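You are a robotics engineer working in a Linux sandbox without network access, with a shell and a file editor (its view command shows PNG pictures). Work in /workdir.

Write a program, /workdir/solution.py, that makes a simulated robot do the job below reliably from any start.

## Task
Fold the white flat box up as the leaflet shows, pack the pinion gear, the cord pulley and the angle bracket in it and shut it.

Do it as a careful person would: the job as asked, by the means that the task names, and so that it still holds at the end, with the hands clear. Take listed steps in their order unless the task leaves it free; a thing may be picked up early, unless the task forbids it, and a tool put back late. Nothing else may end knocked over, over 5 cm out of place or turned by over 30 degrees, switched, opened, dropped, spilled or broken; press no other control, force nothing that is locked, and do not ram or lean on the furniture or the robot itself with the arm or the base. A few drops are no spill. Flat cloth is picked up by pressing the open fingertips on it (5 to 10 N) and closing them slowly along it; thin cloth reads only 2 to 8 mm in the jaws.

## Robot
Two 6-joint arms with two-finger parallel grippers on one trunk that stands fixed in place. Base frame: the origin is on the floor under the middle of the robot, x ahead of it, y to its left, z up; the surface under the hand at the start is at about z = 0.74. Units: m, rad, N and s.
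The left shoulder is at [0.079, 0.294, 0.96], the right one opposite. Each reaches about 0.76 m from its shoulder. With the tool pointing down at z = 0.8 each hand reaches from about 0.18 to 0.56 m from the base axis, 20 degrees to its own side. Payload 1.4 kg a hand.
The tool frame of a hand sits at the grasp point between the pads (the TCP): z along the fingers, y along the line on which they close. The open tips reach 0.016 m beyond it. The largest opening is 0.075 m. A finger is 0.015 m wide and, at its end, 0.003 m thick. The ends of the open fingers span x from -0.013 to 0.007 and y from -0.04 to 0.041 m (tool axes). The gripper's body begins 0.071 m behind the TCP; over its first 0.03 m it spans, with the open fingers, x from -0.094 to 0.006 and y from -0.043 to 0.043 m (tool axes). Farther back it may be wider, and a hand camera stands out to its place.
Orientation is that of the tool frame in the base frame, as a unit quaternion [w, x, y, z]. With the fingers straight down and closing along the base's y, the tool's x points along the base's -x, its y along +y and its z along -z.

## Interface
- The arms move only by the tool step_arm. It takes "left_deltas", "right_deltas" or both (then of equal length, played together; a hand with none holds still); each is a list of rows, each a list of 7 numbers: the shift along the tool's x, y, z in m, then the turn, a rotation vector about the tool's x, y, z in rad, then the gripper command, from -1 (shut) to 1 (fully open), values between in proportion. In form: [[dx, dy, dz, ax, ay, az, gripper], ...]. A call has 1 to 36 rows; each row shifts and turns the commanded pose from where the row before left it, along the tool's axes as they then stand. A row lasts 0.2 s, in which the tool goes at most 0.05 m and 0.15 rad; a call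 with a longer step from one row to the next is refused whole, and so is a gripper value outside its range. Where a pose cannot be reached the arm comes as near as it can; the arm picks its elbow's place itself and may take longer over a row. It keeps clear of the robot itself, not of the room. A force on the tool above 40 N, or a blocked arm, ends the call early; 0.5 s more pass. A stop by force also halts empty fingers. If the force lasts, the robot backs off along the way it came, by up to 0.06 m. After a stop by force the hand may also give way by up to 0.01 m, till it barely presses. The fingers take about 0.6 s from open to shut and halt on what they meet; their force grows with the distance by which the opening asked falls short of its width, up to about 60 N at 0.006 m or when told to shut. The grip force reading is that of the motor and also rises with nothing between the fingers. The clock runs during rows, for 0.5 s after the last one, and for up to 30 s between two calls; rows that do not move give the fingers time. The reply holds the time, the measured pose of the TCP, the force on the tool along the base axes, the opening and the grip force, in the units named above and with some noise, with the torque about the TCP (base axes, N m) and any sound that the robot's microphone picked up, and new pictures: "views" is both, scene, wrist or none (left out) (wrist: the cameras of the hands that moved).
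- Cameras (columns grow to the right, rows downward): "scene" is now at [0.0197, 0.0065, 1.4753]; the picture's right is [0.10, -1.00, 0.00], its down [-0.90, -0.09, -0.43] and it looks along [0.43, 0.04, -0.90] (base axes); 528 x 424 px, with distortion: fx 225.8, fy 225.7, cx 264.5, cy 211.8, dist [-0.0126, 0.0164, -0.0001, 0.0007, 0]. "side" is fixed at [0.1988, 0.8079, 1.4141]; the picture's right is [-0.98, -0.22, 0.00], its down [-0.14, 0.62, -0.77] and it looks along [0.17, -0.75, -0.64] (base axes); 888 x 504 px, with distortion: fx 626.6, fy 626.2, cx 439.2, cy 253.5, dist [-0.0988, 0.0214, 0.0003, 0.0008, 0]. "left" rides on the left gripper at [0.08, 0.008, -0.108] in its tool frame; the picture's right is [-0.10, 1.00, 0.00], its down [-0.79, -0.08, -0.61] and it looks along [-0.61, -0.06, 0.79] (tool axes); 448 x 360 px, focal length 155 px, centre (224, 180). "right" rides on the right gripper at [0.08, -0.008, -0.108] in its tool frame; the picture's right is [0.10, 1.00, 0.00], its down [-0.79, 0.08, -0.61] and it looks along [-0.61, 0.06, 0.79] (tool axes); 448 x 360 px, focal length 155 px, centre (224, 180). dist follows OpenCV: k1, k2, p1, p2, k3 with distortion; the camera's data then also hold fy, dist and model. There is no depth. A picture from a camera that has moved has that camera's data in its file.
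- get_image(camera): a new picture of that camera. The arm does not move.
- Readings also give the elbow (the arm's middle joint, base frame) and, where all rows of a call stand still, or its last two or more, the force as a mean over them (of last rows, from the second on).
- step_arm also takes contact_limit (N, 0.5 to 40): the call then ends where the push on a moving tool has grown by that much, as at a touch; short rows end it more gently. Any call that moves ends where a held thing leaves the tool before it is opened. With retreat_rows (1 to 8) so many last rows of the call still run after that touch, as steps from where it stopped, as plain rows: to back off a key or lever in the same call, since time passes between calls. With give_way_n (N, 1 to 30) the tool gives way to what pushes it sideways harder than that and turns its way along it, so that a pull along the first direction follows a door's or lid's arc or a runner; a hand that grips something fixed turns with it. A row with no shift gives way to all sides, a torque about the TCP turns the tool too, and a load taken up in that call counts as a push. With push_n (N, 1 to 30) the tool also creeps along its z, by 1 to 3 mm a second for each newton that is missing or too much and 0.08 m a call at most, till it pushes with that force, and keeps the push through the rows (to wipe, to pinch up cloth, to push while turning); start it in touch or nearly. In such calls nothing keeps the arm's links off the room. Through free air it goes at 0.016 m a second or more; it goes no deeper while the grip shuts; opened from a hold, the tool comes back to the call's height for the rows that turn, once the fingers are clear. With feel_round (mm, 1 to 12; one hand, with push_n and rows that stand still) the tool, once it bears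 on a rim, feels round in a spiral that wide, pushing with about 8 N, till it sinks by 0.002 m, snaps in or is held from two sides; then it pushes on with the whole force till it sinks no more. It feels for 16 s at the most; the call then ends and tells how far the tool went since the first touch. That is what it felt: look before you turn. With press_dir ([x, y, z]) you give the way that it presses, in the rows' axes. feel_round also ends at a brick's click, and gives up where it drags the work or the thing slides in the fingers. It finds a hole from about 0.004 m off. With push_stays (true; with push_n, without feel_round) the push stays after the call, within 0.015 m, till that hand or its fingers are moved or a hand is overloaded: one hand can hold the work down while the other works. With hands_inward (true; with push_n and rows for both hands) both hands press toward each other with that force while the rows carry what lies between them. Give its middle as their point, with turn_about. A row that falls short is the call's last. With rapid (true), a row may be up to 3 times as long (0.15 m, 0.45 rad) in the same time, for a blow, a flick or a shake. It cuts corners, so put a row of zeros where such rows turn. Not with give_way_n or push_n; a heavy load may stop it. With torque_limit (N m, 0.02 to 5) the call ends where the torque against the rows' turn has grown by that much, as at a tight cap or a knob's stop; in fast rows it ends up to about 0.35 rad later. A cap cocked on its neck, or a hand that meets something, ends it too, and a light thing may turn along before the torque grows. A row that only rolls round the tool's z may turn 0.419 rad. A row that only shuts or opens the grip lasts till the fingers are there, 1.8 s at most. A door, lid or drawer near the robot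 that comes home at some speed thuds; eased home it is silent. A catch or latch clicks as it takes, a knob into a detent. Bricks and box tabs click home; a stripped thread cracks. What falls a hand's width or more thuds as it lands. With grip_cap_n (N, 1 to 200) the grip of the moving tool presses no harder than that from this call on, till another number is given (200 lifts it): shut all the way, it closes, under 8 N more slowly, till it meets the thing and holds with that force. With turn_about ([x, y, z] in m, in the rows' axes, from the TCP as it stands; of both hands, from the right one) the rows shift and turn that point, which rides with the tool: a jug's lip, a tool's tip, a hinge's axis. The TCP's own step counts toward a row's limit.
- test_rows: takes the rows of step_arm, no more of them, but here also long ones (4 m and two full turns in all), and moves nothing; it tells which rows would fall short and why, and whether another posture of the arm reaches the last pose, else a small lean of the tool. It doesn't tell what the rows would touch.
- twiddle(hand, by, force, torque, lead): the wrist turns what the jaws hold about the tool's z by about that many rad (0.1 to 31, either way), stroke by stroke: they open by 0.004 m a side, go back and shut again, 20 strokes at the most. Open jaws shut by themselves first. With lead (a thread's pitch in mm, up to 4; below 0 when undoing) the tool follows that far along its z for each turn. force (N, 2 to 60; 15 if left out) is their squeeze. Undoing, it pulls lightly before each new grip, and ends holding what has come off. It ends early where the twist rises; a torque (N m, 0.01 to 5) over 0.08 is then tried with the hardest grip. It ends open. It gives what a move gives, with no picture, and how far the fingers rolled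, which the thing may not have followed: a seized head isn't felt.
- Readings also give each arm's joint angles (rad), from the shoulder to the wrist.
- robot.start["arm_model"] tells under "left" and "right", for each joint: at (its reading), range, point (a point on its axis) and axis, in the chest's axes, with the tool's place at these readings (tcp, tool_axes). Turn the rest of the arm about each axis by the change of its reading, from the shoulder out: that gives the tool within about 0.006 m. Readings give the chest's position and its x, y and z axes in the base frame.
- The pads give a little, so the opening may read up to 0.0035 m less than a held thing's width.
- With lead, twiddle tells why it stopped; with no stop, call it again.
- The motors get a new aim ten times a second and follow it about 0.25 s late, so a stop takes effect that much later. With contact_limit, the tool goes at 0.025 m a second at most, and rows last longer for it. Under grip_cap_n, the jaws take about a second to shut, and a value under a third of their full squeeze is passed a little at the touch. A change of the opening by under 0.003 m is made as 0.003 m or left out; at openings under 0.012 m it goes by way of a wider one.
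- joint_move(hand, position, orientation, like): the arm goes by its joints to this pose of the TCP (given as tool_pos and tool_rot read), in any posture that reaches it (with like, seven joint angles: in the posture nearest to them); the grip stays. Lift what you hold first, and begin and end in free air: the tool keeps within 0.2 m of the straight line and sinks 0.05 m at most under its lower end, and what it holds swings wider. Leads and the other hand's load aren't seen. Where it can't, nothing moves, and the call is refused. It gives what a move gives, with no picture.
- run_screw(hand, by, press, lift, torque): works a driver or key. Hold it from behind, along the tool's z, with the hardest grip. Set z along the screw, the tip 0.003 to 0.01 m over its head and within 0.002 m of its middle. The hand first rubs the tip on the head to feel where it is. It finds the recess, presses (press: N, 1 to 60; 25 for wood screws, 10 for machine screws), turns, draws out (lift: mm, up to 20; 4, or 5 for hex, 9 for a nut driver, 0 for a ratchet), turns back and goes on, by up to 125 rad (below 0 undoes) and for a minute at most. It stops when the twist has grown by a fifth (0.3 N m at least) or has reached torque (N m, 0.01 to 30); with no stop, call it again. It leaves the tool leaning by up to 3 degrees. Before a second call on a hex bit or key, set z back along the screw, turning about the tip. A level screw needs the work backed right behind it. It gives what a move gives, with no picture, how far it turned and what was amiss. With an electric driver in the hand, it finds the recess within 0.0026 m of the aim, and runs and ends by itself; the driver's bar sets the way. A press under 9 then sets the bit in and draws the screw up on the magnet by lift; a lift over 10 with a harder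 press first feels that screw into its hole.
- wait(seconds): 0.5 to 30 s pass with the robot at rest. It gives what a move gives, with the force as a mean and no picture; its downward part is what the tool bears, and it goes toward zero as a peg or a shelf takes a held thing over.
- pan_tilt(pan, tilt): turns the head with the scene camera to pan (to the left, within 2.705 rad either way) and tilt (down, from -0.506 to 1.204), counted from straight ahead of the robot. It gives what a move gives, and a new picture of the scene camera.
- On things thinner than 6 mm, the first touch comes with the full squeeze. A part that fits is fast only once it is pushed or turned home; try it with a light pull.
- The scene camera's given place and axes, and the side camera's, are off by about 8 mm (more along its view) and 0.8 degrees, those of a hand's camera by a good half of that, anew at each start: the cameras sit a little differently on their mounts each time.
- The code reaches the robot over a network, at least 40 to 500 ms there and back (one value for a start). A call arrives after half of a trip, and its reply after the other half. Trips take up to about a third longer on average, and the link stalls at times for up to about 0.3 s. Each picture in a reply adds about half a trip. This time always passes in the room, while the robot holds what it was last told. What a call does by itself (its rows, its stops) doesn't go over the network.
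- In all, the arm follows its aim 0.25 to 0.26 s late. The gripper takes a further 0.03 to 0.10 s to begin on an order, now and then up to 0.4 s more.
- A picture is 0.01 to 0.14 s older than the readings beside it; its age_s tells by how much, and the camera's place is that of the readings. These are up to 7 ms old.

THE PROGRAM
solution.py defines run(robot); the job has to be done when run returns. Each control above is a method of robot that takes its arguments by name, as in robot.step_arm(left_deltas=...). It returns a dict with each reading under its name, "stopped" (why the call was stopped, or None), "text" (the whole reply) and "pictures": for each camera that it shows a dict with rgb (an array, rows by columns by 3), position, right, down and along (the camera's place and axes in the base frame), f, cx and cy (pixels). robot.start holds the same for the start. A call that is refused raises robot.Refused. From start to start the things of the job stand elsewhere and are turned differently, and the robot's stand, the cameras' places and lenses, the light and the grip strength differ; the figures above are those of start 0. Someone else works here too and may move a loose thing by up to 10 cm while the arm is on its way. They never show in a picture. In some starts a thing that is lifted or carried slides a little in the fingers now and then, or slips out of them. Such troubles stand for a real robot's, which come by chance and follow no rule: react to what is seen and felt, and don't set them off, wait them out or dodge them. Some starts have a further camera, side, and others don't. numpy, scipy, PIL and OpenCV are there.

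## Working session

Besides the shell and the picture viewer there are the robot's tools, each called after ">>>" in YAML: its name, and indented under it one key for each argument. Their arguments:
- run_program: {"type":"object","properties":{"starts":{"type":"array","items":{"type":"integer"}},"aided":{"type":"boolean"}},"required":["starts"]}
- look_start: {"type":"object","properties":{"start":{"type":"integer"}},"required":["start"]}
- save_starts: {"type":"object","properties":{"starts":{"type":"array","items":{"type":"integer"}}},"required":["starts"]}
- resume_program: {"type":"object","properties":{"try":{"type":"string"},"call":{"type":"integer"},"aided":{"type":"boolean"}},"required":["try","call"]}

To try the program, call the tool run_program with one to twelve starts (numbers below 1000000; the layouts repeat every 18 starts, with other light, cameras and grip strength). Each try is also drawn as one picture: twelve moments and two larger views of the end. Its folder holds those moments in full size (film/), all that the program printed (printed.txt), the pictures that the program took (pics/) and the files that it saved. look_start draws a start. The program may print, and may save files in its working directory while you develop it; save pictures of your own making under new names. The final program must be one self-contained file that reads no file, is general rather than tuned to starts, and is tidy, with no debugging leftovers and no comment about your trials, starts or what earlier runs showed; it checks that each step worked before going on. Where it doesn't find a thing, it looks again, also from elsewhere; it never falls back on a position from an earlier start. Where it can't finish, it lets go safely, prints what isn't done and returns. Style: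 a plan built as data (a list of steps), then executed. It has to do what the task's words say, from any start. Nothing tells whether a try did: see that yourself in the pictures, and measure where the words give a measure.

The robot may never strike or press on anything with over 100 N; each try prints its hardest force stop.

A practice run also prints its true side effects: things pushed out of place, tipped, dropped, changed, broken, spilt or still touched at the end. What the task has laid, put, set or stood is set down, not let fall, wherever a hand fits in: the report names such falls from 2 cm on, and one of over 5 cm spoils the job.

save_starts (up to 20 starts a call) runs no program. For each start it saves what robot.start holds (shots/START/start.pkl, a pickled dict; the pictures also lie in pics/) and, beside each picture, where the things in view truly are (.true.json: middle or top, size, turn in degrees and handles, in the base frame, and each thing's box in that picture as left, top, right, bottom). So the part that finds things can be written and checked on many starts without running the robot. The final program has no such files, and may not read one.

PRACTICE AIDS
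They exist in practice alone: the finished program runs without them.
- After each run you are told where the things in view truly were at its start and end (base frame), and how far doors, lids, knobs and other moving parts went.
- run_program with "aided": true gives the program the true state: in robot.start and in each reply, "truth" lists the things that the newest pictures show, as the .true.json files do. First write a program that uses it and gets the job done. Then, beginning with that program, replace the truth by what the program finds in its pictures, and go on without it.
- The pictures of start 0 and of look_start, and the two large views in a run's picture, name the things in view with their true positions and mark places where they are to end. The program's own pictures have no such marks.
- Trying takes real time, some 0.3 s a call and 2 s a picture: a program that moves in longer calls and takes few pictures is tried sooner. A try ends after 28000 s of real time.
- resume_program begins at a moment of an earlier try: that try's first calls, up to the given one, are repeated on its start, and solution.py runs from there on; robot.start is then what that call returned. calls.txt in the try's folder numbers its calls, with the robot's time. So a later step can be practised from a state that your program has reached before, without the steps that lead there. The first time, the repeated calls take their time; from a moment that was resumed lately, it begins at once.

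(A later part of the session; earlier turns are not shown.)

>>> run_program:
  starts: [55,58,59,68,69,71,64,70,54,56,57,61]
  aided: true

```text
start 55: the program ran to its end; ended at 669 s after 298 calls; force stops 0; side effects: none; picture: runs/078_start55/film.png
truly, at the start (base frame, m): white flat box middle [0.288, 0.094, 0.741], turned -93.0 degrees; pinion gear middle [0.313, 0.309, 0.751], turned -137.0 degrees; white flat box inside top [0.29, 0.094, 0.743], turned -93.0 degrees; cord pulley middle [0.418, -0.144, 0.75], turned -120.0 degrees; angle bracket middle [0.197, -0.146, 0.751], turned 46.0 degrees; white flat box left back ear middle [0.374, 0.195, 0.741], turned to 0.0 degrees (shut 90.0, open 0.0); white flat box right side middle [0.283, -0.011, 0.741], turned to 0.0 degrees (shut 90.0, open 0.0); white flat box left side middle [0.293, 0.199, 0.741], turned to 0.0 degrees (shut 90.0, open 0.0); white flat box right front ear middle [0.202, -0.007, 0.741], turned to 0.0 degrees (shut 90.0, open 0.0); white flat box right back ear middle [0.364, -0.015, 0.741], turned to 0.0 degrees (shut 90.0, open 0.0); white flat box back wall middle [0.369, 0.09, 0.741], turned to -0.0 degrees (shut 90.0, open 0.0); white flat box left lid wing middle [0.452, 0.182, 0.741], turned to 0.0 degrees (shut 90.0, open 0.0); white flat box left front ear middle [0.211, 0.202, 0.741], turned to 0.0 degrees (shut 90.0, open 0.0); white flat box lid middle [0.445, 0.086, 0.741], turned to -0.0 degrees (shut 90.0, open 0.0); white flat box front wall middle [0.207, 0.098, 0.741], turned to -0.0 degrees (shut 90.0, open 0.0); white flat box wall top middle [0.185, 0.099, 0.741], turned to -0.0 degrees (shut 90.0, open 0.0)
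truly, at the end (base frame, m): white flat box middle [0.367, -0.023, 0.741], turned 0.0 degrees; pinion gear middle [0.318, -0.021, 0.754], turned 179.0 degrees; white flat box inside top [0.367, -0.021, 0.743], turned 0.0 degrees; cord pulley middle [0.361, 0.008, 0.753], turned -135.0 degrees; angle bracket middle [0.389, -0.03, 0.754], turned -179.0 degrees; white flat box wall top middle [0.368, -0.083, 0.779], turned to 87.2 degrees (shut 90.0, open 0.0); white flat box left front ear middle [0.304, -0.083, 0.76], turned to 89.5 degrees (shut 90.0, open 0.0); white flat box front wall middle [0.368, -0.086, 0.76], turned to 89.2 degrees (shut 90.0, open 0.0); white flat box inner wall middle [0.368, -0.079, 0.761], turned to 92.1 degrees (shut 90.0, open 0.0); white flat box lid flap middle [0.368, -0.074, 0.759], turned to 82.1 degrees (shut 90.0, open 0.0); white flat box right front ear middle [0.432, -0.082, 0.76], turned to 89.5 degrees (shut 90.0, open 0.0); white flat box left back ear middle [0.302, 0.036, 0.76], turned to 89.2 degrees (shut 90.0, open 0.0); white flat box back wall middle [0.367, 0.041, 0.76], turned to 86.3 degrees (shut 90.0, open 0.0); white flat box left side middle [0.281, -0.023, 0.76], turned to 89.7 degrees (shut 90.0, open 0.0); white flat box left lid wing middle [0.286, -0.018, 0.762], turned to 91.2 degrees (shut 90.0, open 0.0); white flat box lid middle [0.367, -0.016, 0.776], turned to 96.5 degrees (shut 90.0, open 0.0)
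truly, parts that move: white flat box left back ear turns from 90 (shut) to 0 (open) degrees: 0 at the start, -28 to 146 on the way, 89.2 at the end; white flat box right side turns from 90 (shut) to 0 (open) degrees: 0 at the start, 0 to 146.3 on the way, 88.7 at the end; white flat box left side turns from 90 (shut) to 0 (open) degrees: 0 at the start, 0 to 146.4 on the way, 89.7 at the end; white flat box right front ear turns from 90 (shut) to 0 (open) degrees: 0 at the start, -28 to 148.9 on the way, 89.5 at the end; white flat box right back ear turns from 90 (shut) to 0 (open) degrees: 0 at the start, -28 to 144.9 on the way, 89.2 at the end; white flat box back wall turns from 90 (shut) to 0 (open) degrees: -0 at the start, -3.7 to 90.8 on the way, 86.3 at the end; white flat box left lid wing turns from 90 (shut) to 0 (open) degrees: 0 at the start, 0 to 153.5 on the way, 91.2 at the end; white flat box left front ear turns from 90 (shut) to 0 (open) degrees: 0 at the start, -28.1 to 149 on the way, 89.5 at the end
[297] The box is folded, packed and shut.

start 58: the program ran to its end; ended at 653 s after 301 calls; force stops 0; side effects: none; picture: runs/078_start58/film.png
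truly, at the start (base frame, m): white flat box middle [0.367, 0.046, 0.741], turned -106.0 degrees; pinion gear middle [0.262, 0.26, 0.751], turned 154.0 degrees; white flat box inside top [0.368, 0.045, 0.743], turned -106.0 degrees; cord pulley middle [0.373, -0.184, 0.75], turned 93.0 degrees; angle bracket middle [0.271, -0.148, 0.751], turned 12.0 degrees; white flat box left front ear middle [0.318, 0.169, 0.741], turned to 0.0 degrees (shut 90.0, open 0.0); white flat box left side middle [0.396, 0.147, 0.741], turned to 0.0 degrees (shut 90.0, open 0.0); white flat box right side middle [0.337, -0.055, 0.741], turned to 0.0 degrees (shut 90.0, open 0.0); white flat box front wall middle [0.289, 0.068, 0.741], turned to -0.0 degrees (shut 90.0, open 0.0); white flat box wall top middle [0.268, 0.075, 0.741], turned to -0.0 degrees (shut 90.0, open 0.0); white flat box left back ear middle [0.473, 0.124, 0.741], turned to 0.0 degrees (shut 90.0, open 0.0); white flat box inner wall middle [0.247, 0.081, 0.741], turned to 0.0 degrees (shut 90.0, open 0.0); white flat box right front ear middle [0.259, -0.032, 0.741], turned to 0.0 degrees (shut 90.0, open 0.0); white flat box right back ear middle [0.414, -0.078, 0.741], turned to 0.0 degrees (shut 90.0, open 0.0); white flat box back wall middle [0.445, 0.023, 0.741], turned to -0.0 degrees (shut 90.0, open 0.0); white flat box right lid wing middle [0.493, -0.091, 0.741], turned to 0.0 degrees (shut 90.0, open 0.0)
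truly, at the end (base frame, m): white flat box middle [0.377, -0.032, 0.741], turned -2.0 degrees; pinion gear middle [0.324, -0.026, 0.754], turned -146.0 degrees; white flat box inside top [0.378, -0.031, 0.743], turned -2.0 degrees; cord pulley middle [0.367, -0.003, 0.753], turned 77.0 degrees; angle bracket middle [0.415, -0.041, 0.754], turned -2.0 degrees; white flat box wall top middle [0.375, -0.092, 0.779], turned to 87.1 degrees (shut 90.0, open 0.0); white flat box left front ear middle [0.312, -0.09, 0.76], turned to 89.5 degrees (shut 90.0, open 0.0); white flat box front wall middle [0.375, -0.095, 0.76], turned to 89.2 degrees (shut 90.0, open 0.0); white flat box inner wall middle [0.376, -0.088, 0.761], turned to 91.8 degrees (shut 90.0, open 0.0); white flat box lid flap middle [0.376, -0.083, 0.758], turned to 82.1 degrees (shut 90.0, open 0.0); white flat box right front ear middle [0.439, -0.094, 0.76], turned to 89.5 degrees (shut 90.0, open 0.0); white flat box left back ear middle [0.314, 0.029, 0.76], turned to 89.2 degrees (shut 90.0, open 0.0); white flat box back wall middle [0.38, 0.031, 0.76], turned to 86.3 degrees (shut 90.0, open 0.0); white flat box left side middle [0.291, -0.029, 0.76], turned to 89.9 degrees (shut 90.0, open 0.0); white flat box lid middle [0.378, -0.025, 0.775], turned to 97.0 degrees (shut 90.0, open 0.0); white flat box left lid wing middle [0.296, -0.024, 0.762], turned to 90.3 degrees (shut 90.0, open 0.0)
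truly, parts that move: white flat box left front ear turns from 90 (shut) to 0 (open) degrees: 0 at the start, -21.8 to 148.6 on the way, 89.5 at the end; white flat box left side turns from 90 (shut) to 0 (open) degrees: 0 at the start, 0 to 143.6 on the way, 89.9 at the end; white flat box right side turns from 90 (shut) to 0 (open) degrees: 0 at the start, 0 to 145.2 on the way, 88.7 at the end; white flat box front wall turns from 90 (shut) to 0 (open) degrees: -0 at the start, -0.1 to 90.8 on the way, 89.2 at the end; white flat box wall top turns from 90 (shut) to 0 (open) degrees: -0 at the start, -0 to 98.3 on the way, 87.1 at the end; white flat box left back ear turns from 90 (shut) to 0 (open) degrees: 0 at the start, -21.7 to 144.1 on the way, 89.2 at the end; white flat box inner wall turns from 90 (shut) to 0 (open) degrees: 0 at the start, 0 to 110.9 on the way, 91.8 at the end; white flat box right front ear turns from 90 (shut) to 0 (open) degrees: 0 at the start, -26.1 to 149.3 on the way, 89.5 at the end
[300] The box is folded, packed and shut.

start 59: the program ran to its end; ended at 713 s after 335 calls; force stops 2, the hardest at 40 N; side effects: none; picture: runs/078_start59/film.png
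truly, at the start (base frame, m): white flat box middle [0.326, -0.022, 0.741], turned -68.0 degrees; pinion gear middle [0.318, 0.199, 0.751], turned 121.0 degrees; white flat box inside top [0.327, -0.022, 0.743], turned -68.0 degrees; cord pulley middle [0.202, -0.224, 0.75], turned 76.0 degrees; angle bracket middle [0.3, -0.235, 0.751], turned 76.0 degrees; white flat box right front ear middle [0.289, -0.15, 0.741], turned to 0.0 degrees (shut 90.0, open 0.0); white flat box right side middle [0.365, -0.12, 0.741], turned to 0.0 degrees (shut 90.0, open 0.0); white flat box left side middle [0.286, 0.075, 0.741], turned to 0.0 degrees (shut 90.0, open 0.0); white flat box right back ear middle [0.44, -0.089, 0.741], turned to 0.0 degrees (shut 90.0, open 0.0); white flat box left front ear middle [0.21, 0.044, 0.741], turned to 0.0 degrees (shut 90.0, open 0.0); white flat box front wall middle [0.25, -0.053, 0.741], turned to -0.0 degrees (shut 90.0, open 0.0); white flat box left back ear middle [0.361, 0.105, 0.741], turned to 0.0 degrees (shut 90.0, open 0.0); white flat box wall top middle [0.23, -0.061, 0.741], turned to -0.0 degrees (shut 90.0, open 0.0); white flat box inner wall middle [0.21, -0.069, 0.741], turned to 0.0 degrees (shut 90.0, open 0.0); white flat box back wall middle [0.401, 0.008, 0.741], turned to -0.0 degrees (shut 90.0, open 0.0); white flat box right lid wing middle [0.51, -0.051, 0.741], turned to 0.0 degrees (shut 90.0, open 0.0)
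truly, at the end (base frame, m): white flat box middle [0.377, -0.023, 0.741], turned 0.0 degrees; pinion gear middle [0.327, -0.023, 0.754], turned 136.0 degrees; white flat box inside top [0.377, -0.021, 0.743], turned 0.0 degrees; cord pulley middle [0.368, 0.005, 0.753], turned 79.0 degrees; angle bracket middle [0.414, -0.029, 0.754], turned -1.0 degrees; white flat box wall top middle [0.377, -0.082, 0.779], turned to 86.8 degrees (shut 90.0, open 0.0); white flat box left front ear middle [0.313, -0.083, 0.76], turned to 89.5 degrees (shut 90.0, open 0.0); white flat box front wall middle [0.377, -0.086, 0.76], turned to 89.2 degrees (shut 90.0, open 0.0); white flat box inner wall middle [0.377, -0.079, 0.761], turned to 92.5 degrees (shut 90.0, open 0.0); white flat box lid flap middle [0.377, -0.074, 0.761], turned to 83.0 degrees (shut 90.0, open 0.0); white flat box right front ear middle [0.441, -0.082, 0.76], turned to 89.5 degrees (shut 90.0, open 0.0); white flat box left back ear middle [0.311, 0.036, 0.76], turned to 89.2 degrees (shut 90.0, open 0.0); white flat box left side middle [0.29, -0.023, 0.76], turned to 89.7 degrees (shut 90.0, open 0.0); white flat box back wall middle [0.376, 0.041, 0.76], turned to 86.1 degrees (shut 90.0, open 0.0); white flat box left lid wing middle [0.295, -0.018, 0.763], turned to 90.5 degrees (shut 90.0, open 0.0); white flat box lid middle [0.377, -0.015, 0.777], turned to 95.6 degrees (shut 90.0, open 0.0)
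truly, parts that move: white flat box right front ear turns from 90 (shut) to 0 (open) degrees: 0 at the start, -21.4 to 148.8 on the way, 89.5 at the end; white flat box right side turns from 90 (shut) to 0 (open) degrees: 0 at the start, 0 to 143.5 on the way, 88.7 at the end; white flat box left side turns from 90 (shut) to 0 (open) degrees: 0 at the start, 0 to 145.5 on the way, 89.7 at the end; white flat box right back ear turns from 90 (shut) to 0 (open) degrees: 0 at the start, -21.3 to 141.8 on the way, 89.2 at the end; white flat box left front ear turns from 90 (shut) to 0 (open) degrees: 0 at the start, -27.1 to 149.4 on the way, 89.5 at the end; white flat box front wall turns from 90 (shut) to 0 (open) degrees: -0 at the start, -0.1 to 90.7 on the way, 89.2 at the end; white flat box left back ear turns from 90 (shut) to 0 (open) degrees: 0 at the start, -27.1 to 146.5 on the way, 89.2 at the end; white flat box wall top turns from 90 (shut) to 0 (open) degrees: -0 at the start, -0 to 98.6 on the way, 86.8 at the end
[30] Could not set the cord pulley aside: there is no way to take the cord pulley
[39] Could not set the cord pulley aside: there is no way to take the cord pulley
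[334] The box is folded, packed and shut.

start 68: the program ran to its end; ended at 315 s after 158 calls; force stops 0; side effects: none; picture: runs/078_start68/film.png
truly, at the start (base frame, m): white flat box middle [0.344, -0.122, 0.741], turned -90.0 degrees; pinion gear middle [0.342, 0.173, 0.751], turned -16.0 degrees; white flat box inside top [0.346, -0.122, 0.743], turned -90.0 degrees; cord pulley middle [0.236, -0.298, 0.75], turned -31.0 degrees; angle bracket middle [0.431, -0.3, 0.751], turned 9.0 degrees; white flat box left front ear middle [0.261, -0.017, 0.741], turned to 0.0 degrees (shut 90.0, open 0.0); white flat box left side middle [0.343, -0.017, 0.741], turned to 0.0 degrees (shut 90.0, open 0.0); white flat box right side middle [0.344, -0.227, 0.741], turned to 0.0 degrees (shut 90.0, open 0.0); white flat box right front ear middle [0.263, -0.227, 0.741], turned to 0.0 degrees (shut 90.0, open 0.0); white flat box front wall middle [0.263, -0.122, 0.741], turned to -0.0 degrees (shut 90.0, open 0.0); white flat box wall top middle [0.241, -0.122, 0.741], turned to -0.0 degrees (shut 90.0, open 0.0); white flat box inner wall middle [0.219, -0.123, 0.741], turned to 0.0 degrees (shut 90.0, open 0.0); white flat box left back ear middle [0.424, -0.017, 0.741], turned to 0.0 degrees (shut 90.0, open 0.0); white flat box right back ear middle [0.425, -0.226, 0.741], turned to 0.0 degrees (shut 90.0, open 0.0); white flat box back wall middle [0.425, -0.121, 0.741], turned to -0.0 degrees (shut 90.0, open 0.0); white flat box left lid wing middle [0.503, -0.025, 0.741], turned to 0.0 degrees (shut 90.0, open 0.0)
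truly, at the end (base frame, m): white flat box middle [0.37, 0.008, 0.742], turned -89.0 degrees; pinion gear middle [0.324, 0.361, 0.751], turned -1.0 degrees; white flat box inside top [0.372, 0.008, 0.743], turned -89.0 degrees; cord pulley middle [0.328, -0.358, 0.75], turned -32.0 degrees; angle bracket middle [0.432, -0.356, 0.751], turned 1.0 degrees; white flat box left front ear middle [0.287, 0.099, 0.76], turned to -11.7 degrees (shut 90.0, open 0.0); white flat box right front ear middle [0.29, -0.086, 0.76], turned to -12.5 degrees (shut 90.0, open 0.0); white flat box left side middle [0.368, 0.096, 0.76], turned to 86.1 degrees (shut 90.0, open 0.0); white flat box right side middle [0.372, -0.08, 0.76], turned to 86.8 degrees (shut 90.0, open 0.0); white flat box left back ear middle [0.448, 0.101, 0.759], turned to -11.8 degrees (shut 90.0, open 0.0); white flat box right back ear middle [0.435, -0.058, 0.761], turned to 78.6 degrees (shut 90.0, open 0.0); white flat box front wall middle [0.289, 0.006, 0.742], turned to 0.8 degrees (shut 90.0, open 0.0); white flat box wall top middle [0.267, 0.006, 0.742], turned to -0.0 degrees (shut 90.0, open 0.0); white flat box left lid wing middle [0.528, 0.106, 0.742], turned to 0.1 degrees (shut 90.0, open 0.0); white flat box inner wall middle [0.245, 0.005, 0.742], turned to -0.0 degrees (shut 90.0, open 0.0); white flat box right lid wing middle [0.532, -0.084, 0.742], turned to 0.1 degrees (shut 90.0, open 0.0)
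truly, parts that move: white flat box left front ear turns from 90 (shut) to 0 (open) degrees: 0 at the start, -26.4 to 0.1 on the way, -11.7 at the end; white flat box left side turns from 90 (shut) to 0 (open) degrees: 0 at the start, 0 to 145.3 on the way, 86.1 at the end; white flat box right side turns from 90 (shut) to 0 (open) degrees: 0 at the start, 0 to 146.1 on the way, 86.8 at the end; white flat box right front ear turns from 90 (shut) to 0 (open) degrees: 0 at the start, -28 to 0 on the way, -12.5 at the end; white flat box front wall turns from 90 (shut) to 0 (open) degrees: -0 at the start, -0 to 2.1 on the way, 0.8 at the end; white flat box wall top turns from 90 (shut) to 0 (open) degrees: -0 at the start, -0 to -0 on the way, -0 at the end; white flat box inner wall turns from 90 (shut) to 0 (open) degrees: 0 at the start, 0 to 0 on the way, -0 at the end; white flat box left back ear turns from 90 (shut) to 0 (open) degrees: 0 at the start, -26.3 to 0 on the way, -11.8 at the end
[115] Could not turn the right ears in: the right back ear stands at 76 degrees
[134] Could not turn the right ears in: the right hand does not have the right back ear
[153] Could not turn the right ears in: the right hand does not have the right back ear
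[153] Not done: turn the right ears in; turn the left ears in; crease the front wall's top; crease the front wall's foot; roll the front over the ears; press the tabs into their slots; pack the pinion gear; pack the cord pulley; pack the angle bracket; see that all parts are in the box; raise the back; fold the lid's right wing in; fold the lid's left wing in; fold the lid's flap in; shut the lid.

start 69: the program ran to its end; ended at 830 s after 312 calls; force stops 1, the hardest at 40 N; side effects: none; picture: runs/078_start69/film.png
truly, at the start (base frame, m): white flat box middle [0.294, -0.026, 0.741], turned -86.0 degrees; pinion gear middle [0.369, 0.164, 0.751], turned -37.0 degrees; white flat box inside top [0.296, -0.026, 0.743], turned -86.0 degrees; cord pulley middle [0.476, -0.221, 0.75], turned -119.0 degrees; angle bracket middle [0.303, -0.24, 0.751], turned -3.0 degrees; white flat box left side middle [0.287, 0.079, 0.741], turned to 0.0 degrees (shut 90.0, open 0.0); white flat box left back ear middle [0.367, 0.084, 0.741], turned to 0.0 degrees (shut 90.0, open 0.0); white flat box right side middle [0.302, -0.131, 0.741], turned to 0.0 degrees (shut 90.0, open 0.0); white flat box left front ear middle [0.205, 0.073, 0.741], turned to 0.0 degrees (shut 90.0, open 0.0); white flat box left lid wing middle [0.447, 0.08, 0.741], turned to 0.0 degrees (shut 90.0, open 0.0); white flat box right back ear middle [0.382, -0.125, 0.741], turned to 0.0 degrees (shut 90.0, open 0.0); white flat box back wall middle [0.376, -0.02, 0.741], turned to -0.0 degrees (shut 90.0, open 0.0); white flat box right front ear middle [0.22, -0.136, 0.741], turned to 0.0 degrees (shut 90.0, open 0.0); white flat box front wall middle [0.213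, -0.031, 0.741], turned to -0.0 degrees (shut 90.0, open 0.0); white flat box lid middle [0.451, -0.015, 0.741], turned to -0.0 degrees (shut 90.0, open 0.0); white flat box wall top middle [0.192, -0.033, 0.741], turned to -0.0 degrees (shut 90.0, open 0.0)
truly, at the end (base frame, m): white flat box middle [0.381, -0.029, 0.741], turned 0.0 degrees; pinion gear middle [0.328, -0.027, 0.754], turned -22.0 degrees; white flat box inside top [0.381, -0.027, 0.743], turned 0.0 degrees; cord pulley middle [0.369, 0.001, 0.753], turned -123.0 degrees; angle bracket middle [0.416, -0.037, 0.754], turned 0.0 degrees; white flat box wall top middle [0.381, -0.088, 0.779], turned to 86.4 degrees (shut 90.0, open 0.0); white flat box left front ear middle [0.317, -0.088, 0.76], turned to 89.5 degrees (shut 90.0, open 0.0); white flat box front wall middle [0.381, -0.091, 0.76], turned to 89.2 degrees (shut 90.0, open 0.0); white flat box inner wall middle [0.381, -0.084, 0.761], turned to 92.5 degrees (shut 90.0, open 0.0); white flat box lid flap middle [0.381, -0.08, 0.759], turned to 82.7 degrees (shut 90.0, open 0.0); white flat box right front ear middle [0.445, -0.088, 0.76], turned to 89.5 degrees (shut 90.0, open 0.0); white flat box left back ear middle [0.315, 0.031, 0.76], turned to 89.2 degrees (shut 90.0, open 0.0); white flat box left side middle [0.294, -0.029, 0.76], turned to 89.8 degrees (shut 90.0, open 0.0); white flat box left lid wing middle [0.299, -0.023, 0.762], turned to 91.2 degrees (shut 90.0, open 0.0); white flat box back wall middle [0.381, 0.035, 0.76], turned to 86.2 degrees (shut 90.0, open 0.0); white flat box lid middle [0.381, -0.021, 0.776], turned to 96.3 degrees (shut 90.0, open 0.0)
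truly, parts that move: white flat box left side turns from 90 (shut) to 0 (open) degrees: 0 at the start, 0 to 143.5 on the way, 89.8 at the end; white flat box left back ear turns from 90 (shut) to 0 (open) degrees: 0 at the start, -21.6 to 144.3 on the way, 89.2 at the end; white flat box right side turns from 90 (shut) to 0 (open) degrees: 0 at the start, 0 to 144.2 on the way, 88.7 at the end; white flat box left front ear turns from 90 (shut) to 0 (open) degrees: 0 at the start, -21.6 to 148.3 on the way, 89.5 at the end; white flat box left lid wing turns from 90 (shut) to 0 (open) degrees: 0 at the start, 0 to 153.3 on the way, 91.2 at the end; white flat box right back ear turns from 90 (shut) to 0 (open) degrees: 0 at the start, -23.5 to 143.1 on the way, 89.2 at the end; white flat box back wall turns from 90 (shut) to 0 (open) degrees: -0 at the start, -4.3 to 90.8 on the way, 86.2 at the end; white flat box right front ear turns from 90 (shut) to 0 (open) degrees: 0 at the start, -23.5 to 148.6 on the way, 89.5 at the end
[311] The box is folded, packed and shut.

start 71: the program ran to its end; ended at 684 s after 297 calls; force stops 0; side effects: none; picture: runs/078_start71/film.png
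truly, at the start (base frame, m): white flat box middle [0.382, -0.129, 0.741], turned -85.0 degrees; pinion gear middle [0.359, 0.118, 0.751], turned 151.0 degrees; white flat box inside top [0.384, -0.129, 0.743], turned -85.0 degrees; cord pulley middle [0.586, -0.293, 0.75], turned -74.0 degrees; angle bracket middle [0.458, -0.314, 0.751], turned -173.0 degrees; white flat box left front ear middle [0.291, -0.033, 0.741], turned to 0.0 degrees (shut 90.0, open 0.0); white flat box right front ear middle [0.311, -0.241, 0.741], turned to 0.0 degrees (shut 90.0, open 0.0); white flat box left side middle [0.372, -0.025, 0.741], turned to 0.0 degrees (shut 90.0, open 0.0); white flat box right side middle [0.392, -0.234, 0.741], turned to 0.0 degrees (shut 90.0, open 0.0); white flat box front wall middle [0.301, -0.137, 0.741], turned to -0.0 degrees (shut 90.0, open 0.0); white flat box wall top middle [0.28, -0.139, 0.741], turned to -0.0 degrees (shut 90.0, open 0.0); white flat box inner wall middle [0.258, -0.141, 0.741], turned to -0.0 degrees (shut 90.0, open 0.0); white flat box right back ear middle [0.472, -0.226, 0.741], turned to 0.0 degrees (shut 90.0, open 0.0); white flat box left back ear middle [0.452, -0.017, 0.741], turned to 0.0 degrees (shut 90.0, open 0.0); white flat box back wall middle [0.463, -0.122, 0.741], turned to -0.0 degrees (shut 90.0, open 0.0); white flat box right lid wing middle [0.55, -0.209, 0.741], turned to 0.0 degrees (shut 90.0, open 0.0)
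truly, at the end (base frame, m): white flat box middle [0.368, -0.023, 0.741], turned 0.0 degrees; pinion gear middle [0.316, -0.023, 0.754], turned 165.0 degrees; white flat box inside top [0.368, -0.021, 0.743], turned 0.0 degrees; cord pulley middle [0.36, 0.004, 0.753], turned -76.0 degrees; angle bracket middle [0.39, -0.032, 0.754], turned -179.0 degrees; white flat box wall top middle [0.368, -0.082, 0.779], turned to 86.9 degrees (shut 90.0, open 0.0); white flat box left front ear middle [0.304, -0.083, 0.76], turned to 89.5 degrees (shut 90.0, open 0.0); white flat box front wall middle [0.368, -0.086, 0.76], turned to 89.2 degrees (shut 90.0, open 0.0); white flat box inner wall middle [0.368, -0.079, 0.761], turned to 92.0 degrees (shut 90.0, open 0.0); white flat box lid flap middle [0.368, -0.074, 0.758], turned to 82.3 degrees (shut 90.0, open 0.0); white flat box left back ear middle [0.302, 0.036, 0.76], turned to 89.2 degrees (shut 90.0, open 0.0); white flat box left side middle [0.281, -0.023, 0.76], turned to 89.8 degrees (shut 90.0, open 0.0); white flat box back wall middle [0.367, 0.041, 0.76], turned to 86.3 degrees (shut 90.0, open 0.0); white flat box left lid wing middle [0.286, -0.018, 0.762], turned to 90.9 degrees (shut 90.0, open 0.0); white flat box lid middle [0.368, -0.015, 0.775], turned to 96.8 degrees (shut 90.0, open 0.0); white flat box right back ear middle [0.433, 0.037, 0.76], turned to 89.2 degrees (shut 90.0, open 0.0)
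truly, parts that move: white flat box left front ear turns from 90 (shut) to 0 (open) degrees: 0 at the start, -31.1 to 148.4 on the way, 89.5 at the end; white flat box right front ear turns from 90 (shut) to 0 (open) degrees: 0 at the start, -24.4 to 148.2 on the way, 89.4 at the end; white flat box left side turns from 90 (shut) to 0 (open) degrees: 0 at the start, 0 to 147 on the way, 89.8 at the end; white flat box right side turns from 90 (shut) to 0 (open) degrees: 0 at the start, 0 to 144.6 on the way, 88.7 at the end; white flat box front wall turns from 90 (shut) to 0 (open) degrees: -0 at the start, -0.1 to 90.7 on the way, 89.2 at the end; white flat box wall top turns from 90 (shut) to 0 (open) degrees: -0 at the start, -0 to 98.4 on the way, 86.9 at the end; white flat box inner wall turns from 90 (shut) to 0 (open) degrees: -0 at the start, -0 to 109.5 on the way, 92 at the end; white flat box right back ear turns from 90 (shut) to 0 (open) degrees: 0 at the start, -24.4 to 139.9 on the way, 89.2 at the end
[296] The box is folded, packed and shut.

start 64: the program ran to its end; ended at 726 s after 342 calls; force stops 0; side effects: none; picture: runs/078_start64/film.png
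truly, at the start (base frame, m): white flat box middle [0.445, -0.141, 0.741], turned -3.0 degrees; pinion gear middle [0.307, 0.138, 0.751], turned 80.0 degrees; white flat box inside top [0.445, -0.14, 0.743], turned -3.0 degrees; cord pulley middle [0.304, -0.295, 0.75], turned 50.0 degrees; angle bracket middle [0.47, -0.345, 0.751], turned -133.0 degrees; white flat box left lid wing middle [0.359, 0.024, 0.741], turned to 0.0 degrees (shut 90.0, open 0.0); white flat box left front ear middle [0.335, -0.217, 0.741], turned to 0.0 degrees (shut 90.0, open 0.0); white flat box left back ear middle [0.345, -0.055, 0.741], turned to 0.0 degrees (shut 90.0, open 0.0); white flat box inner wall middle [0.437, -0.266, 0.741], turned to 0.0 degrees (shut 90.0, open 0.0); white flat box wall top middle [0.439, -0.244, 0.741], turned to -0.0 degrees (shut 90.0, open 0.0); white flat box front wall middle [0.44, -0.222, 0.741], turned to -0.0 degrees (shut 90.0, open 0.0); white flat box left side middle [0.34, -0.135, 0.741], turned to 0.0 degrees (shut 90.0, open 0.0); white flat box lid middle [0.454, 0.016, 0.741], turned to -0.0 degrees (shut 90.0, open 0.0); white flat box lid flap middle [0.459, 0.087, 0.741], turned to 0.0 degrees (shut 90.0, open 0.0); white flat box back wall middle [0.45, -0.06, 0.741], turned to -0.0 degrees (shut 90.0, open 0.0); white flat box right front ear middle [0.545, -0.229, 0.741], turned to 0.0 degrees (shut 90.0, open 0.0)
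truly, at the end (base frame, m): white flat box middle [0.366, -0.035, 0.741], turned -3.0 degrees; pinion gear middle [0.316, -0.031, 0.754], turned 93.0 degrees; white flat box inside top [0.366, -0.034, 0.743], turned -3.0 degrees; cord pulley middle [0.358, -0.003, 0.753], turned 53.0 degrees; angle bracket middle [0.392, -0.046, 0.754], turned 178.0 degrees; white flat box wall top middle [0.363, -0.095, 0.779], turned to 87.0 degrees (shut 90.0, open 0.0); white flat box left front ear middle [0.299, -0.091, 0.76], turned to 89.5 degrees (shut 90.0, open 0.0); white flat box front wall middle [0.362, -0.098, 0.76], turned to 89.2 degrees (shut 90.0, open 0.0); white flat box inner wall middle [0.363, -0.091, 0.761], turned to 92.1 degrees (shut 90.0, open 0.0); white flat box lid flap middle [0.363, -0.086, 0.759], turned to 82.4 degrees (shut 90.0, open 0.0); white flat box right front ear middle [0.426, -0.098, 0.76], turned to 89.5 degrees (shut 90.0, open 0.0); white flat box left back ear middle [0.304, 0.028, 0.76], turned to 89.2 degrees (shut 90.0, open 0.0); white flat box back wall middle [0.37, 0.028, 0.76], turned to 86.2 degrees (shut 90.0, open 0.0); white flat box left side middle [0.28, -0.031, 0.76], turned to 89.8 degrees (shut 90.0, open 0.0); white flat box lid middle [0.366, -0.028, 0.776], turned to 96.4 degrees (shut 90.0, open 0.0); white flat box left lid wing middle [0.284, -0.025, 0.762], turned to 90.1 degrees (shut 90.0, open 0.0)
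truly, parts that move: white flat box left lid wing turns from 90 (shut) to 0 (open) degrees: 0 at the start, 0 to 152.6 on the way, 90.1 at the end; white flat box left front ear turns from 90 (shut) to 0 (open) degrees: 0 at the start, -21.8 to 148 on the way, 89.5 at the end; white flat box left back ear turns from 90 (shut) to 0 (open) degrees: 0 at the start, -21.7 to 144.9 on the way, 89.2 at the end; white flat box inner wall turns from 90 (shut) to 0 (open) degrees: 0 at the start, 0 to 109.7 on the way, 92.1 at the end; white flat box wall top turns from 90 (shut) to 0 (open) degrees: -0 at the start, -0 to 98.5 on the way, 87 at the end; white flat box front wall turns from 90 (shut) to 0 (open) degrees: -0 at the start, -0 to 90.7 on the way, 89.2 at the end; white flat box left side turns from 90 (shut) to 0 (open) degrees: 0 at the start, 0 to 143.6 on the way, 89.8 at the end; white flat box lid turns from 90 (shut) to 0 (open) degrees: -0 at the start, -0 to 96.4 on the way, 96.4 at the end
[78] Could not bring the box before the robot: the box does not come to its place
[341] The box is folded, packed and shut.

start 70: the program ran to its end; ended at 653 s after 295 calls; force stops 1, the hardest at 40 N; side effects: none; picture: runs/078_start70/film.png
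truly, at the start (base frame, m): white flat box middle [0.347, 0.117, 0.741], turned -76.0 degrees; pinion gear middle [0.355, 0.315, 0.751], turned -12.0 degrees; white flat box inside top [0.348, 0.117, 0.743], turned -76.0 degrees; cord pulley middle [0.304, -0.167, 0.75], turned -79.0 degrees; angle bracket middle [0.405, -0.086, 0.751], turned -114.0 degrees; white flat box left side middle [0.321, 0.219, 0.741], turned to 0.0 degrees (shut 90.0, open 0.0); white flat box left back ear middle [0.399, 0.238, 0.741], turned to 0.0 degrees (shut 90.0, open 0.0); white flat box back wall middle [0.425, 0.136, 0.741], turned to -0.0 degrees (shut 90.0, open 0.0); white flat box left front ear middle [0.242, 0.199, 0.741], turned to 0.0 degrees (shut 90.0, open 0.0); white flat box front wall middle [0.268, 0.097, 0.741], turned to -0.0 degrees (shut 90.0, open 0.0); white flat box wall top middle [0.246, 0.092, 0.741], turned to -0.0 degrees (shut 90.0, open 0.0); white flat box left lid wing middle [0.479, 0.248, 0.741], turned to 0.0 degrees (shut 90.0, open 0.0); white flat box right front ear middle [0.292, -0.005, 0.741], turned to 0.0 degrees (shut 90.0, open 0.0); white flat box lid middle [0.499, 0.155, 0.741], turned to -0.0 degrees (shut 90.0, open 0.0); white flat box inner wall middle [0.226, 0.087, 0.741], turned to 0.0 degrees (shut 90.0, open 0.0); white flat box right side middle [0.372, 0.015, 0.741], turned to 0.0 degrees (shut 90.0, open 0.0)
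truly, at the end (base frame, m): white flat box middle [0.369, -0.035, 0.741], turned -3.0 degrees; pinion gear middle [0.318, -0.031, 0.754], turned -14.0 degrees; white flat box inside top [0.369, -0.033, 0.743], turned -3.0 degrees; cord pulley middle [0.362, -0.002, 0.753], turned -94.0 degrees; angle bracket middle [0.393, -0.044, 0.754], turned 178.0 degrees; white flat box wall top middle [0.366, -0.094, 0.779], turned to 87.0 degrees (shut 90.0, open 0.0); white flat box left front ear middle [0.303, -0.091, 0.76], turned to 89.5 degrees (shut 90.0, open 0.0); white flat box front wall middle [0.366, -0.098, 0.76], turned to 89.2 degrees (shut 90.0, open 0.0); white flat box inner wall middle [0.367, -0.09, 0.761], turned to 91.9 degrees (shut 90.0, open 0.0); white flat box lid flap middle [0.367, -0.086, 0.758], turned to 82.1 degrees (shut 90.0, open 0.0); white flat box right front ear middle [0.43, -0.097, 0.76], turned to 89.5 degrees (shut 90.0, open 0.0); white flat box left back ear middle [0.307, 0.028, 0.76], turned to 89.7 degrees (shut 90.0, open 0.0); white flat box back wall middle [0.373, 0.029, 0.76], turned to 86.3 degrees (shut 90.0, open 0.0); white flat box left side middle [0.283, -0.03, 0.76], turned to 89.8 degrees (shut 90.0, open 0.0); white flat box lid middle [0.37, -0.027, 0.775], turned to 96.9 degrees (shut 90.0, open 0.0); white flat box left lid wing middle [0.288, -0.025, 0.762], turned to 90.5 degrees (shut 90.0, open 0.0)
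truly, parts that move: white flat box left side turns from 90 (shut) to 0 (open) degrees: 0 at the start, 0 to 144.8 on the way, 89.8 at the end; white flat box left back ear turns from 90 (shut) to 0 (open) degrees: 0 at the start, -25 to 142.3 on the way, 89.7 at the end; white flat box back wall turns from 90 (shut) to 0 (open) degrees: -0 at the start, -7.5 to 90.8 on the way, 86.3 at the end; white flat box left front ear turns from 90 (shut) to 0 (open) degrees: 0 at the start, -25 to 147.7 on the way, 89.5 at the end; white flat box front wall turns from 90 (shut) to 0 (open) degrees: -0 at the start, -0 to 90.7 on the way, 89.2 at the end; white flat box wall top turns from 90 (shut) to 0 (open) degrees: -0 at the start, -0 to 98.3 on the way, 87 at the end; white flat box left lid wing turns from 90 (shut) to 0 (open) degrees: 0 at the start, 0 to 153.1 on the way, 90.5 at the end; white flat box right front ear turns from 90 (shut) to 0 (open) degrees: 0 at the start, -28.1 to 149.1 on the way, 89.5 at the end
[294] The box is folded, packed and shut.

start 54: the program ran to its end; ended at 820 s after 325 calls; force stops 0; side effects: none; picture: runs/078_start54/film.png
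truly, at the start (base frame, m): white flat box middle [0.394, 0.121, 0.741], turned -105.0 degrees; pinion gear middle [0.246, 0.295, 0.751], turned 155.0 degrees; white flat box inside top [0.396, 0.121, 0.743], turned -105.0 degrees; cord pulley middle [0.327, -0.13, 0.75], turned 113.0 degrees; angle bracket middle [0.496, -0.062, 0.751], turned 154.0 degrees; white flat box left front ear middle [0.343, 0.244, 0.741], turned to 0.0 degrees (shut 90.0, open 0.0); white flat box front wall middle [0.316, 0.143, 0.741], turned to -0.0 degrees (shut 90.0, open 0.0); white flat box wall top middle [0.295, 0.148, 0.741], turned to -0.0 degrees (shut 90.0, open 0.0); white flat box left side middle [0.422, 0.223, 0.741], turned to 0.0 degrees (shut 90.0, open 0.0); white flat box inner wall middle [0.274, 0.154, 0.741], turned to 0.0 degrees (shut 90.0, open 0.0); white flat box right front ear middle [0.287, 0.042, 0.741], turned to 0.0 degrees (shut 90.0, open 0.0); white flat box right side middle [0.366, 0.02, 0.741], turned to 0.0 degrees (shut 90.0, open 0.0); white flat box left back ear middle [0.499, 0.201, 0.741], turned to 0.0 degrees (shut 90.0, open 0.0); white flat box back wall middle [0.472, 0.1, 0.741], turned to -0.0 degrees (shut 90.0, open 0.0); white flat box right back ear middle [0.444, -0.001, 0.741], turned to 0.0 degrees (shut 90.0, open 0.0); white flat box left lid wing middle [0.573, 0.171, 0.741], turned to 0.0 degrees (shut 90.0, open 0.0)
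truly, at the end (base frame, m): white flat box middle [0.386, -0.028, 0.741], turned -1.0 degrees; pinion gear middle [0.336, -0.026, 0.754], turned -134.0 degrees; white flat box inside top [0.386, -0.026, 0.743], turned -1.0 degrees; cord pulley middle [0.378, 0.0, 0.753], turned 100.0 degrees; angle bracket middle [0.41, -0.036, 0.754], turned 179.0 degrees; white flat box wall top middle [0.384, -0.087, 0.779], turned to 83.6 degrees (shut 90.0, open 0.0); white flat box left front ear middle [0.32, -0.085, 0.76], turned to 89.5 degrees (shut 90.0, open 0.0); white flat box front wall middle [0.384, -0.09, 0.76], turned to 89.2 degrees (shut 90.0, open 0.0); white flat box inner wall middle [0.384, -0.083, 0.761], turned to 95.2 degrees (shut 90.0, open 0.0); white flat box lid flap middle [0.384, -0.079, 0.758], turned to 82.5 degrees (shut 90.0, open 0.0); white flat box right front ear middle [0.448, -0.089, 0.76], turned to 89.5 degrees (shut 90.0, open 0.0); white flat box left back ear middle [0.322, 0.033, 0.76], turned to 89.2 degrees (shut 90.0, open 0.0); white flat box back wall middle [0.387, 0.036, 0.76], turned to 86.3 degrees (shut 90.0, open 0.0); white flat box left side middle [0.299, -0.026, 0.76], turned to 89.8 degrees (shut 90.0, open 0.0); white flat box left lid wing middle [0.304, -0.02, 0.762], turned to 90.4 degrees (shut 90.0, open 0.0); white flat box lid middle [0.386, -0.02, 0.776], turned to 96.6 degrees (shut 90.0, open 0.0)
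truly, parts that move: white flat box left front ear turns from 90 (shut) to 0 (open) degrees: 0 at the start, -18.8 to 148.6 on the way, 89.5 at the end; white flat box front wall turns from 90 (shut) to 0 (open) degrees: -0 at the start, -0.1 to 90.7 on the way, 89.2 at the end; white flat box wall top turns from 90 (shut) to 0 (open) degrees: -0 at the start, -0 to 98.3 on the way, 83.6 at the end; white flat box left side turns from 90 (shut) to 0 (open) degrees: 0 at the start, 0 to 142.5 on the way, 89.8 at the end; white flat box inner wall turns from 90 (shut) to 0 (open) degrees: 0 at the start, 0 to 109.8 on the way, 95.2 at the end; white flat box right front ear turns from 90 (shut) to 0 (open) degrees: 0 at the start, -27.2 to 147.9 on the way, 89.5 at the end; white flat box right side turns from 90 (shut) to 0 (open) degrees: 0 at the start, 0 to 145.6 on the way, 88.5 at the end; white flat box left back ear turns from 90 (shut) to 0 (open) degrees: 0 at the start, -18.8 to 143.8 on the way, 89.2 at the end
[324] The box is folded, packed and shut.

start 56: the program ran to its end; ended at 692 s after 318 calls; force stops 0; side effects: none; picture: runs/078_start56/film.png
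truly, at the start (base frame, m): white flat box middle [0.371, 0.045, 0.741], turned -41.0 degrees; pinion gear middle [0.508, 0.324, 0.751], turned 176.0 degrees; white flat box inside top [0.373, 0.046, 0.743], turned -41.0 degrees; cord pulley middle [0.529, -0.225, 0.75], turned -82.0 degrees; angle bracket middle [0.493, -0.141, 0.751], turned -15.0 degrees; white flat box left back ear middle [0.345, 0.174, 0.741], turned to 0.0 degrees (shut 90.0, open 0.0); white flat box left lid wing middle [0.403, 0.228, 0.741], turned to 0.0 degrees (shut 90.0, open 0.0); white flat box left side middle [0.292, 0.113, 0.741], turned to 0.0 degrees (shut 90.0, open 0.0); white flat box back wall middle [0.424, 0.106, 0.741], turned to -0.0 degrees (shut 90.0, open 0.0); white flat box lid middle [0.474, 0.164, 0.741], turned to -0.0 degrees (shut 90.0, open 0.0); white flat box lid flap middle [0.521, 0.218, 0.741], turned to 0.0 degrees (shut 90.0, open 0.0); white flat box left front ear middle [0.239, 0.051, 0.741], turned to -0.0 degrees (shut 90.0, open 0.0); white flat box front wall middle [0.318, -0.017, 0.741], turned to -0.0 degrees (shut 90.0, open 0.0); white flat box right lid wing middle [0.548, 0.103, 0.741], turned to 0.0 degrees (shut 90.0, open 0.0); white flat box right back ear middle [0.503, 0.037, 0.741], turned to 0.0 degrees (shut 90.0, open 0.0); white flat box wall top middle [0.304, -0.033, 0.741], turned to -0.0 degrees (shut 90.0, open 0.0)
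truly, at the end (base frame, m): white flat box middle [0.383, -0.025, 0.741], turned 0.0 degrees; pinion gear middle [0.329, -0.023, 0.754], turned 177.0 degrees; white flat box inside top [0.383, -0.024, 0.743], turned 0.0 degrees; cord pulley middle [0.367, 0.005, 0.753], turned -80.0 degrees; angle bracket middle [0.414, -0.035, 0.754], turned 0.0 degrees; white flat box wall top middle [0.383, -0.085, 0.779], turned to 85.5 degrees (shut 90.0, open 0.0); white flat box left front ear middle [0.319, -0.085, 0.76], turned to 89.5 degrees (shut 90.0, open 0.0); white flat box front wall middle [0.383, -0.088, 0.76], turned to 89.2 degrees (shut 90.0, open 0.0); white flat box inner wall middle [0.383, -0.081, 0.761], turned to 93.5 degrees (shut 90.0, open 0.0); white flat box lid flap middle [0.383, -0.076, 0.76], turned to 83.0 degrees (shut 90.0, open 0.0); white flat box right front ear middle [0.446, -0.085, 0.76], turned to 89.5 degrees (shut 90.0, open 0.0); white flat box left back ear middle [0.317, 0.034, 0.76], turned to 89.2 degrees (shut 90.0, open 0.0); white flat box back wall middle [0.382, 0.038, 0.76], turned to 86.1 degrees (shut 90.0, open 0.0); white flat box left side middle [0.296, -0.025, 0.76], turned to 89.8 degrees (shut 90.0, open 0.0); white flat box left lid wing middle [0.301, -0.02, 0.763], turned to 90.3 degrees (shut 90.0, open 0.0); white flat box lid middle [0.383, -0.018, 0.776], turned to 95.9 degrees (shut 90.0, open 0.0)
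truly, parts that move: white flat box left back ear turns from 90 (shut) to 0 (open) degrees: 0 at the start, -22 to 142.1 on the way, 89.2 at the end; white flat box left lid wing turns from 90 (shut) to 0 (open) degrees: 0 at the start, 0 to 152.6 on the way, 90.3 at the end; white flat box left side turns from 90 (shut) to 0 (open) degrees: 0 at the start, 0 to 143.7 on the way, 89.8 at the end; white flat box back wall turns from 90 (shut) to 0 (open) degrees: -0 at the start, -4.1 to 90.8 on the way, 86.1 at the end; white flat box lid turns from 90 (shut) to 0 (open) degrees: -0 at the start, -1.3 to 95.9 on the way, 95.9 at the end; white flat box lid flap turns from 90 (shut) to 0 (open) degrees: 0 at the start, -12.4 to 116 on the way, 83 at the end; white flat box left front ear turns from 90 (shut) to 0 (open) degrees: -0 at the start, -22.1 to 149.1 on the way, 89.5 at the end; white flat box front wall turns from 90 (shut) to 0 (open) degrees: -0 at the start, -0.1 to 90.7 on the way, 89.2 at the end
[317] The box is folded, packed and shut.

start 57: the program ran to its end; ended at 672 s after 308 calls; force stops 0; side effects: none; picture: runs/078_start57/film.png
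truly, at the start (base frame, m): white flat box middle [0.267, -0.029, 0.741], turned -87.0 degrees; pinion gear middle [0.227, 0.149, 0.751], turned 125.0 degrees; white flat box inside top [0.268, -0.028, 0.743], turned -87.0 degrees; cord pulley middle [0.456, -0.229, 0.75], turned 32.0 degrees; angle bracket middle [0.215, -0.227, 0.751], turned -165.0 degrees; white flat box left side middle [0.261, 0.076, 0.741], turned to 0.0 degrees (shut 90.0, open 0.0); white flat box left back ear middle [0.341, 0.081, 0.741], turned to 0.0 degrees (shut 90.0, open 0.0); white flat box back wall middle [0.348, -0.024, 0.741], turned to -0.0 degrees (shut 90.0, open 0.0); white flat box front wall middle [0.185, -0.033, 0.741], turned to -0.0 degrees (shut 90.0, open 0.0); white flat box left front ear middle [0.179, 0.072, 0.741], turned to 0.0 degrees (shut 90.0, open 0.0); white flat box wall top middle [0.164, -0.034, 0.741], turned to -0.0 degrees (shut 90.0, open 0.0); white flat box inner wall middle [0.142, -0.036, 0.741], turned to -0.0 degrees (shut 90.0, open 0.0); white flat box right side middle [0.272, -0.134, 0.741], turned to 0.0 degrees (shut 90.0, open 0.0); white flat box left lid wing middle [0.421, 0.076, 0.741], turned to 0.0 degrees (shut 90.0, open 0.0); white flat box lid middle [0.424, -0.02, 0.741], turned to -0.0 degrees (shut 90.0, open 0.0); white flat box right back ear middle [0.353, -0.129, 0.741], turned to 0.0 degrees (shut 90.0, open 0.0)
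truly, at the end (base frame, m): white flat box middle [0.373, -0.022, 0.741], turned 0.0 degrees; pinion gear middle [0.322, -0.02, 0.754], turned 138.0 degrees; white flat box inside top [0.373, -0.02, 0.743], turned 0.0 degrees; cord pulley middle [0.362, 0.011, 0.753], turned 33.0 degrees; angle bracket middle [0.394, -0.028, 0.754], turned -179.0 degrees; white flat box wall top middle [0.372, -0.082, 0.779], turned to 85.2 degrees (shut 90.0, open 0.0); white flat box left front ear middle [0.309, -0.081, 0.76], turned to 89.5 degrees (shut 90.0, open 0.0); white flat box front wall middle [0.372, -0.085, 0.76], turned to 89.2 degrees (shut 90.0, open 0.0); white flat box inner wall middle [0.372, -0.078, 0.761], turned to 93.6 degrees (shut 90.0, open 0.0); white flat box lid flap middle [0.372, -0.073, 0.761], turned to 83.6 degrees (shut 90.0, open 0.0); white flat box right front ear middle [0.436, -0.082, 0.76], turned to 89.5 degrees (shut 90.0, open 0.0); white flat box left back ear middle [0.307, 0.038, 0.76], turned to 89.2 degrees (shut 90.0, open 0.0); white flat box back wall middle [0.373, 0.042, 0.76], turned to 86.1 degrees (shut 90.0, open 0.0); white flat box left side middle [0.286, -0.022, 0.76], turned to 89.8 degrees (shut 90.0, open 0.0); white flat box left lid wing middle [0.291, -0.017, 0.763], turned to 90.8 degrees (shut 90.0, open 0.0); white flat box lid middle [0.373, -0.015, 0.777], turned to 95.4 degrees (shut 90.0, open 0.0)
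truly, parts that move: white flat box left side turns from 90 (shut) to 0 (open) degrees: 0 at the start, 0 to 146.1 on the way, 89.8 at the end; white flat box left back ear turns from 90 (shut) to 0 (open) degrees: 0 at the start, -28 to 148.1 on the way, 89.2 at the end; white flat box back wall turns from 90 (shut) to 0 (open) degrees: -0 at the start, -4.9 to 90.8 on the way, 86.1 at the end; white flat box front wall turns from 90 (shut) to 0 (open) degrees: -0 at the start, -0.1 to 90.7 on the way, 89.2 at the end; white flat box left front ear turns from 90 (shut) to 0 (open) degrees: 0 at the start, -28 to 149.2 on the way, 89.5 at the end; white flat box wall top turns from 90 (shut) to 0 (open) degrees: -0 at the start, -0 to 98.2 on the way, 85.2 at the end; white flat box inner wall turns from 90 (shut) to 0 (open) degrees: -0 at the start, -0 to 109.6 on the way, 93.6 at the end; white flat box right side turns from 90 (shut) to 0 (open) degrees: 0 at the start, 0 to 144.9 on the way, 88.6 at the end
[307] The box is folded, packed and shut.

start 61: the program ran to its end; ended at 760 s after 306 calls; force stops 0; side effects: none; picture: runs/078_start61/film.png
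truly, at the start (base frame, m): white flat box middle [0.405, -0.035, 0.741], turned -72.0 degrees; pinion gear middle [0.261, 0.198, 0.751], turned 120.0 degrees; white flat box inside top [0.406, -0.035, 0.743], turned -72.0 degrees; cord pulley middle [0.422, -0.251, 0.75], turned -30.0 degrees; angle bracket middle [0.298, -0.209, 0.751], turned -119.0 degrees; white flat box right front ear middle [0.359, -0.161, 0.741], turned to 0.0 degrees (shut 90.0, open 0.0); white flat box left side middle [0.372, 0.065, 0.741], turned to 0.0 degrees (shut 90.0, open 0.0); white flat box left front ear middle [0.294, 0.039, 0.741], turned to 0.0 degrees (shut 90.0, open 0.0); white flat box left back ear middle [0.449, 0.089, 0.741], turned to 0.0 degrees (shut 90.0, open 0.0); white flat box right side middle [0.437, -0.135, 0.741], turned to 0.0 degrees (shut 90.0, open 0.0); white flat box inner wall middle [0.286, -0.074, 0.741], turned to 0.0 degrees (shut 90.0, open 0.0); white flat box wall top middle [0.307, -0.067, 0.741], turned to -0.0 degrees (shut 90.0, open 0.0); white flat box front wall middle [0.327, -0.061, 0.741], turned to -0.0 degrees (shut 90.0, open 0.0); white flat box back wall middle [0.482, -0.01, 0.741], turned to -0.0 degrees (shut 90.0, open 0.0); white flat box left lid wing middle [0.527, 0.105, 0.741], turned to 0.0 degrees (shut 90.0, open 0.0); white flat box right back ear middle [0.514, -0.11, 0.741], turned to 0.0 degrees (shut 90.0, open 0.0)
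truly, at the end (base frame, m): white flat box middle [0.366, -0.035, 0.741], turned -3.0 degrees; pinion gear middle [0.315, -0.03, 0.754], turned 180.0 degrees; white flat box inside top [0.366, -0.034, 0.743], turned -3.0 degrees; cord pulley middle [0.354, -0.005, 0.753], turned -18.0 degrees; angle bracket middle [0.389, -0.045, 0.754], turned 178.0 degrees; white flat box wall top middle [0.364, -0.095, 0.779], turned to 86.2 degrees (shut 90.0, open 0.0); white flat box left front ear middle [0.3, -0.092, 0.76], turned to 89.5 degrees (shut 90.0, open 0.0); white flat box front wall middle [0.364, -0.098, 0.76], turned to 89.2 degrees (shut 90.0, open 0.0); white flat box inner wall middle [0.364, -0.091, 0.761], turned to 92.6 degrees (shut 90.0, open 0.0); white flat box lid flap middle [0.364, -0.086, 0.758], turned to 82.1 degrees (shut 90.0, open 0.0); white flat box right front ear middle [0.427, -0.098, 0.76], turned to 89.5 degrees (shut 90.0, open 0.0); white flat box left back ear middle [0.304, 0.027, 0.76], turned to 89.2 degrees (shut 90.0, open 0.0); white flat box back wall middle [0.369, 0.028, 0.76], turned to 86.3 degrees (shut 90.0, open 0.0); white flat box left side middle [0.28, -0.031, 0.76], turned to 89.9 degrees (shut 90.0, open 0.0); white flat box left lid wing middle [0.285, -0.026, 0.762], turned to 90.2 degrees (shut 90.0, open 0.0); white flat box lid middle [0.367, -0.028, 0.775], turned to 96.9 degrees (shut 90.0, open 0.0)
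truly, parts that move: white flat box right front ear turns from 90 (shut) to 0 (open) degrees: 0 at the start, -28.3 to 149.3 on the way, 89.5 at the end; white flat box left side turns from 90 (shut) to 0 (open) degrees: 0 at the start, 0 to 144.7 on the way, 89.9 at the end; white flat box left front ear turns from 90 (shut) to 0 (open) degrees: 0 at the start, -24.6 to 148.8 on the way, 89.5 at the end; white flat box left back ear turns from 90 (shut) to 0 (open) degrees: 0 at the start, -24.6 to 140.8 on the way, 89.2 at the end; white flat box right side turns from 90 (shut) to 0 (open) degrees: 0 at the start, 0 to 146.4 on the way, 89.9 at the end; white flat box inner wall turns from 90 (shut) to 0 (open) degrees: 0 at the start, 0 to 110 on the way, 92.6 at the end; white flat box wall top turns from 90 (shut) to 0 (open) degrees: -0 at the start, -0 to 98.4 on the way, 86.2 at the end; white flat box front wall turns from 90 (shut) to 0 (open) degrees: -0 at the start, -0 to 90.7 on the way, 89.2 at the end
[305] The box is folded, packed and shut.
```

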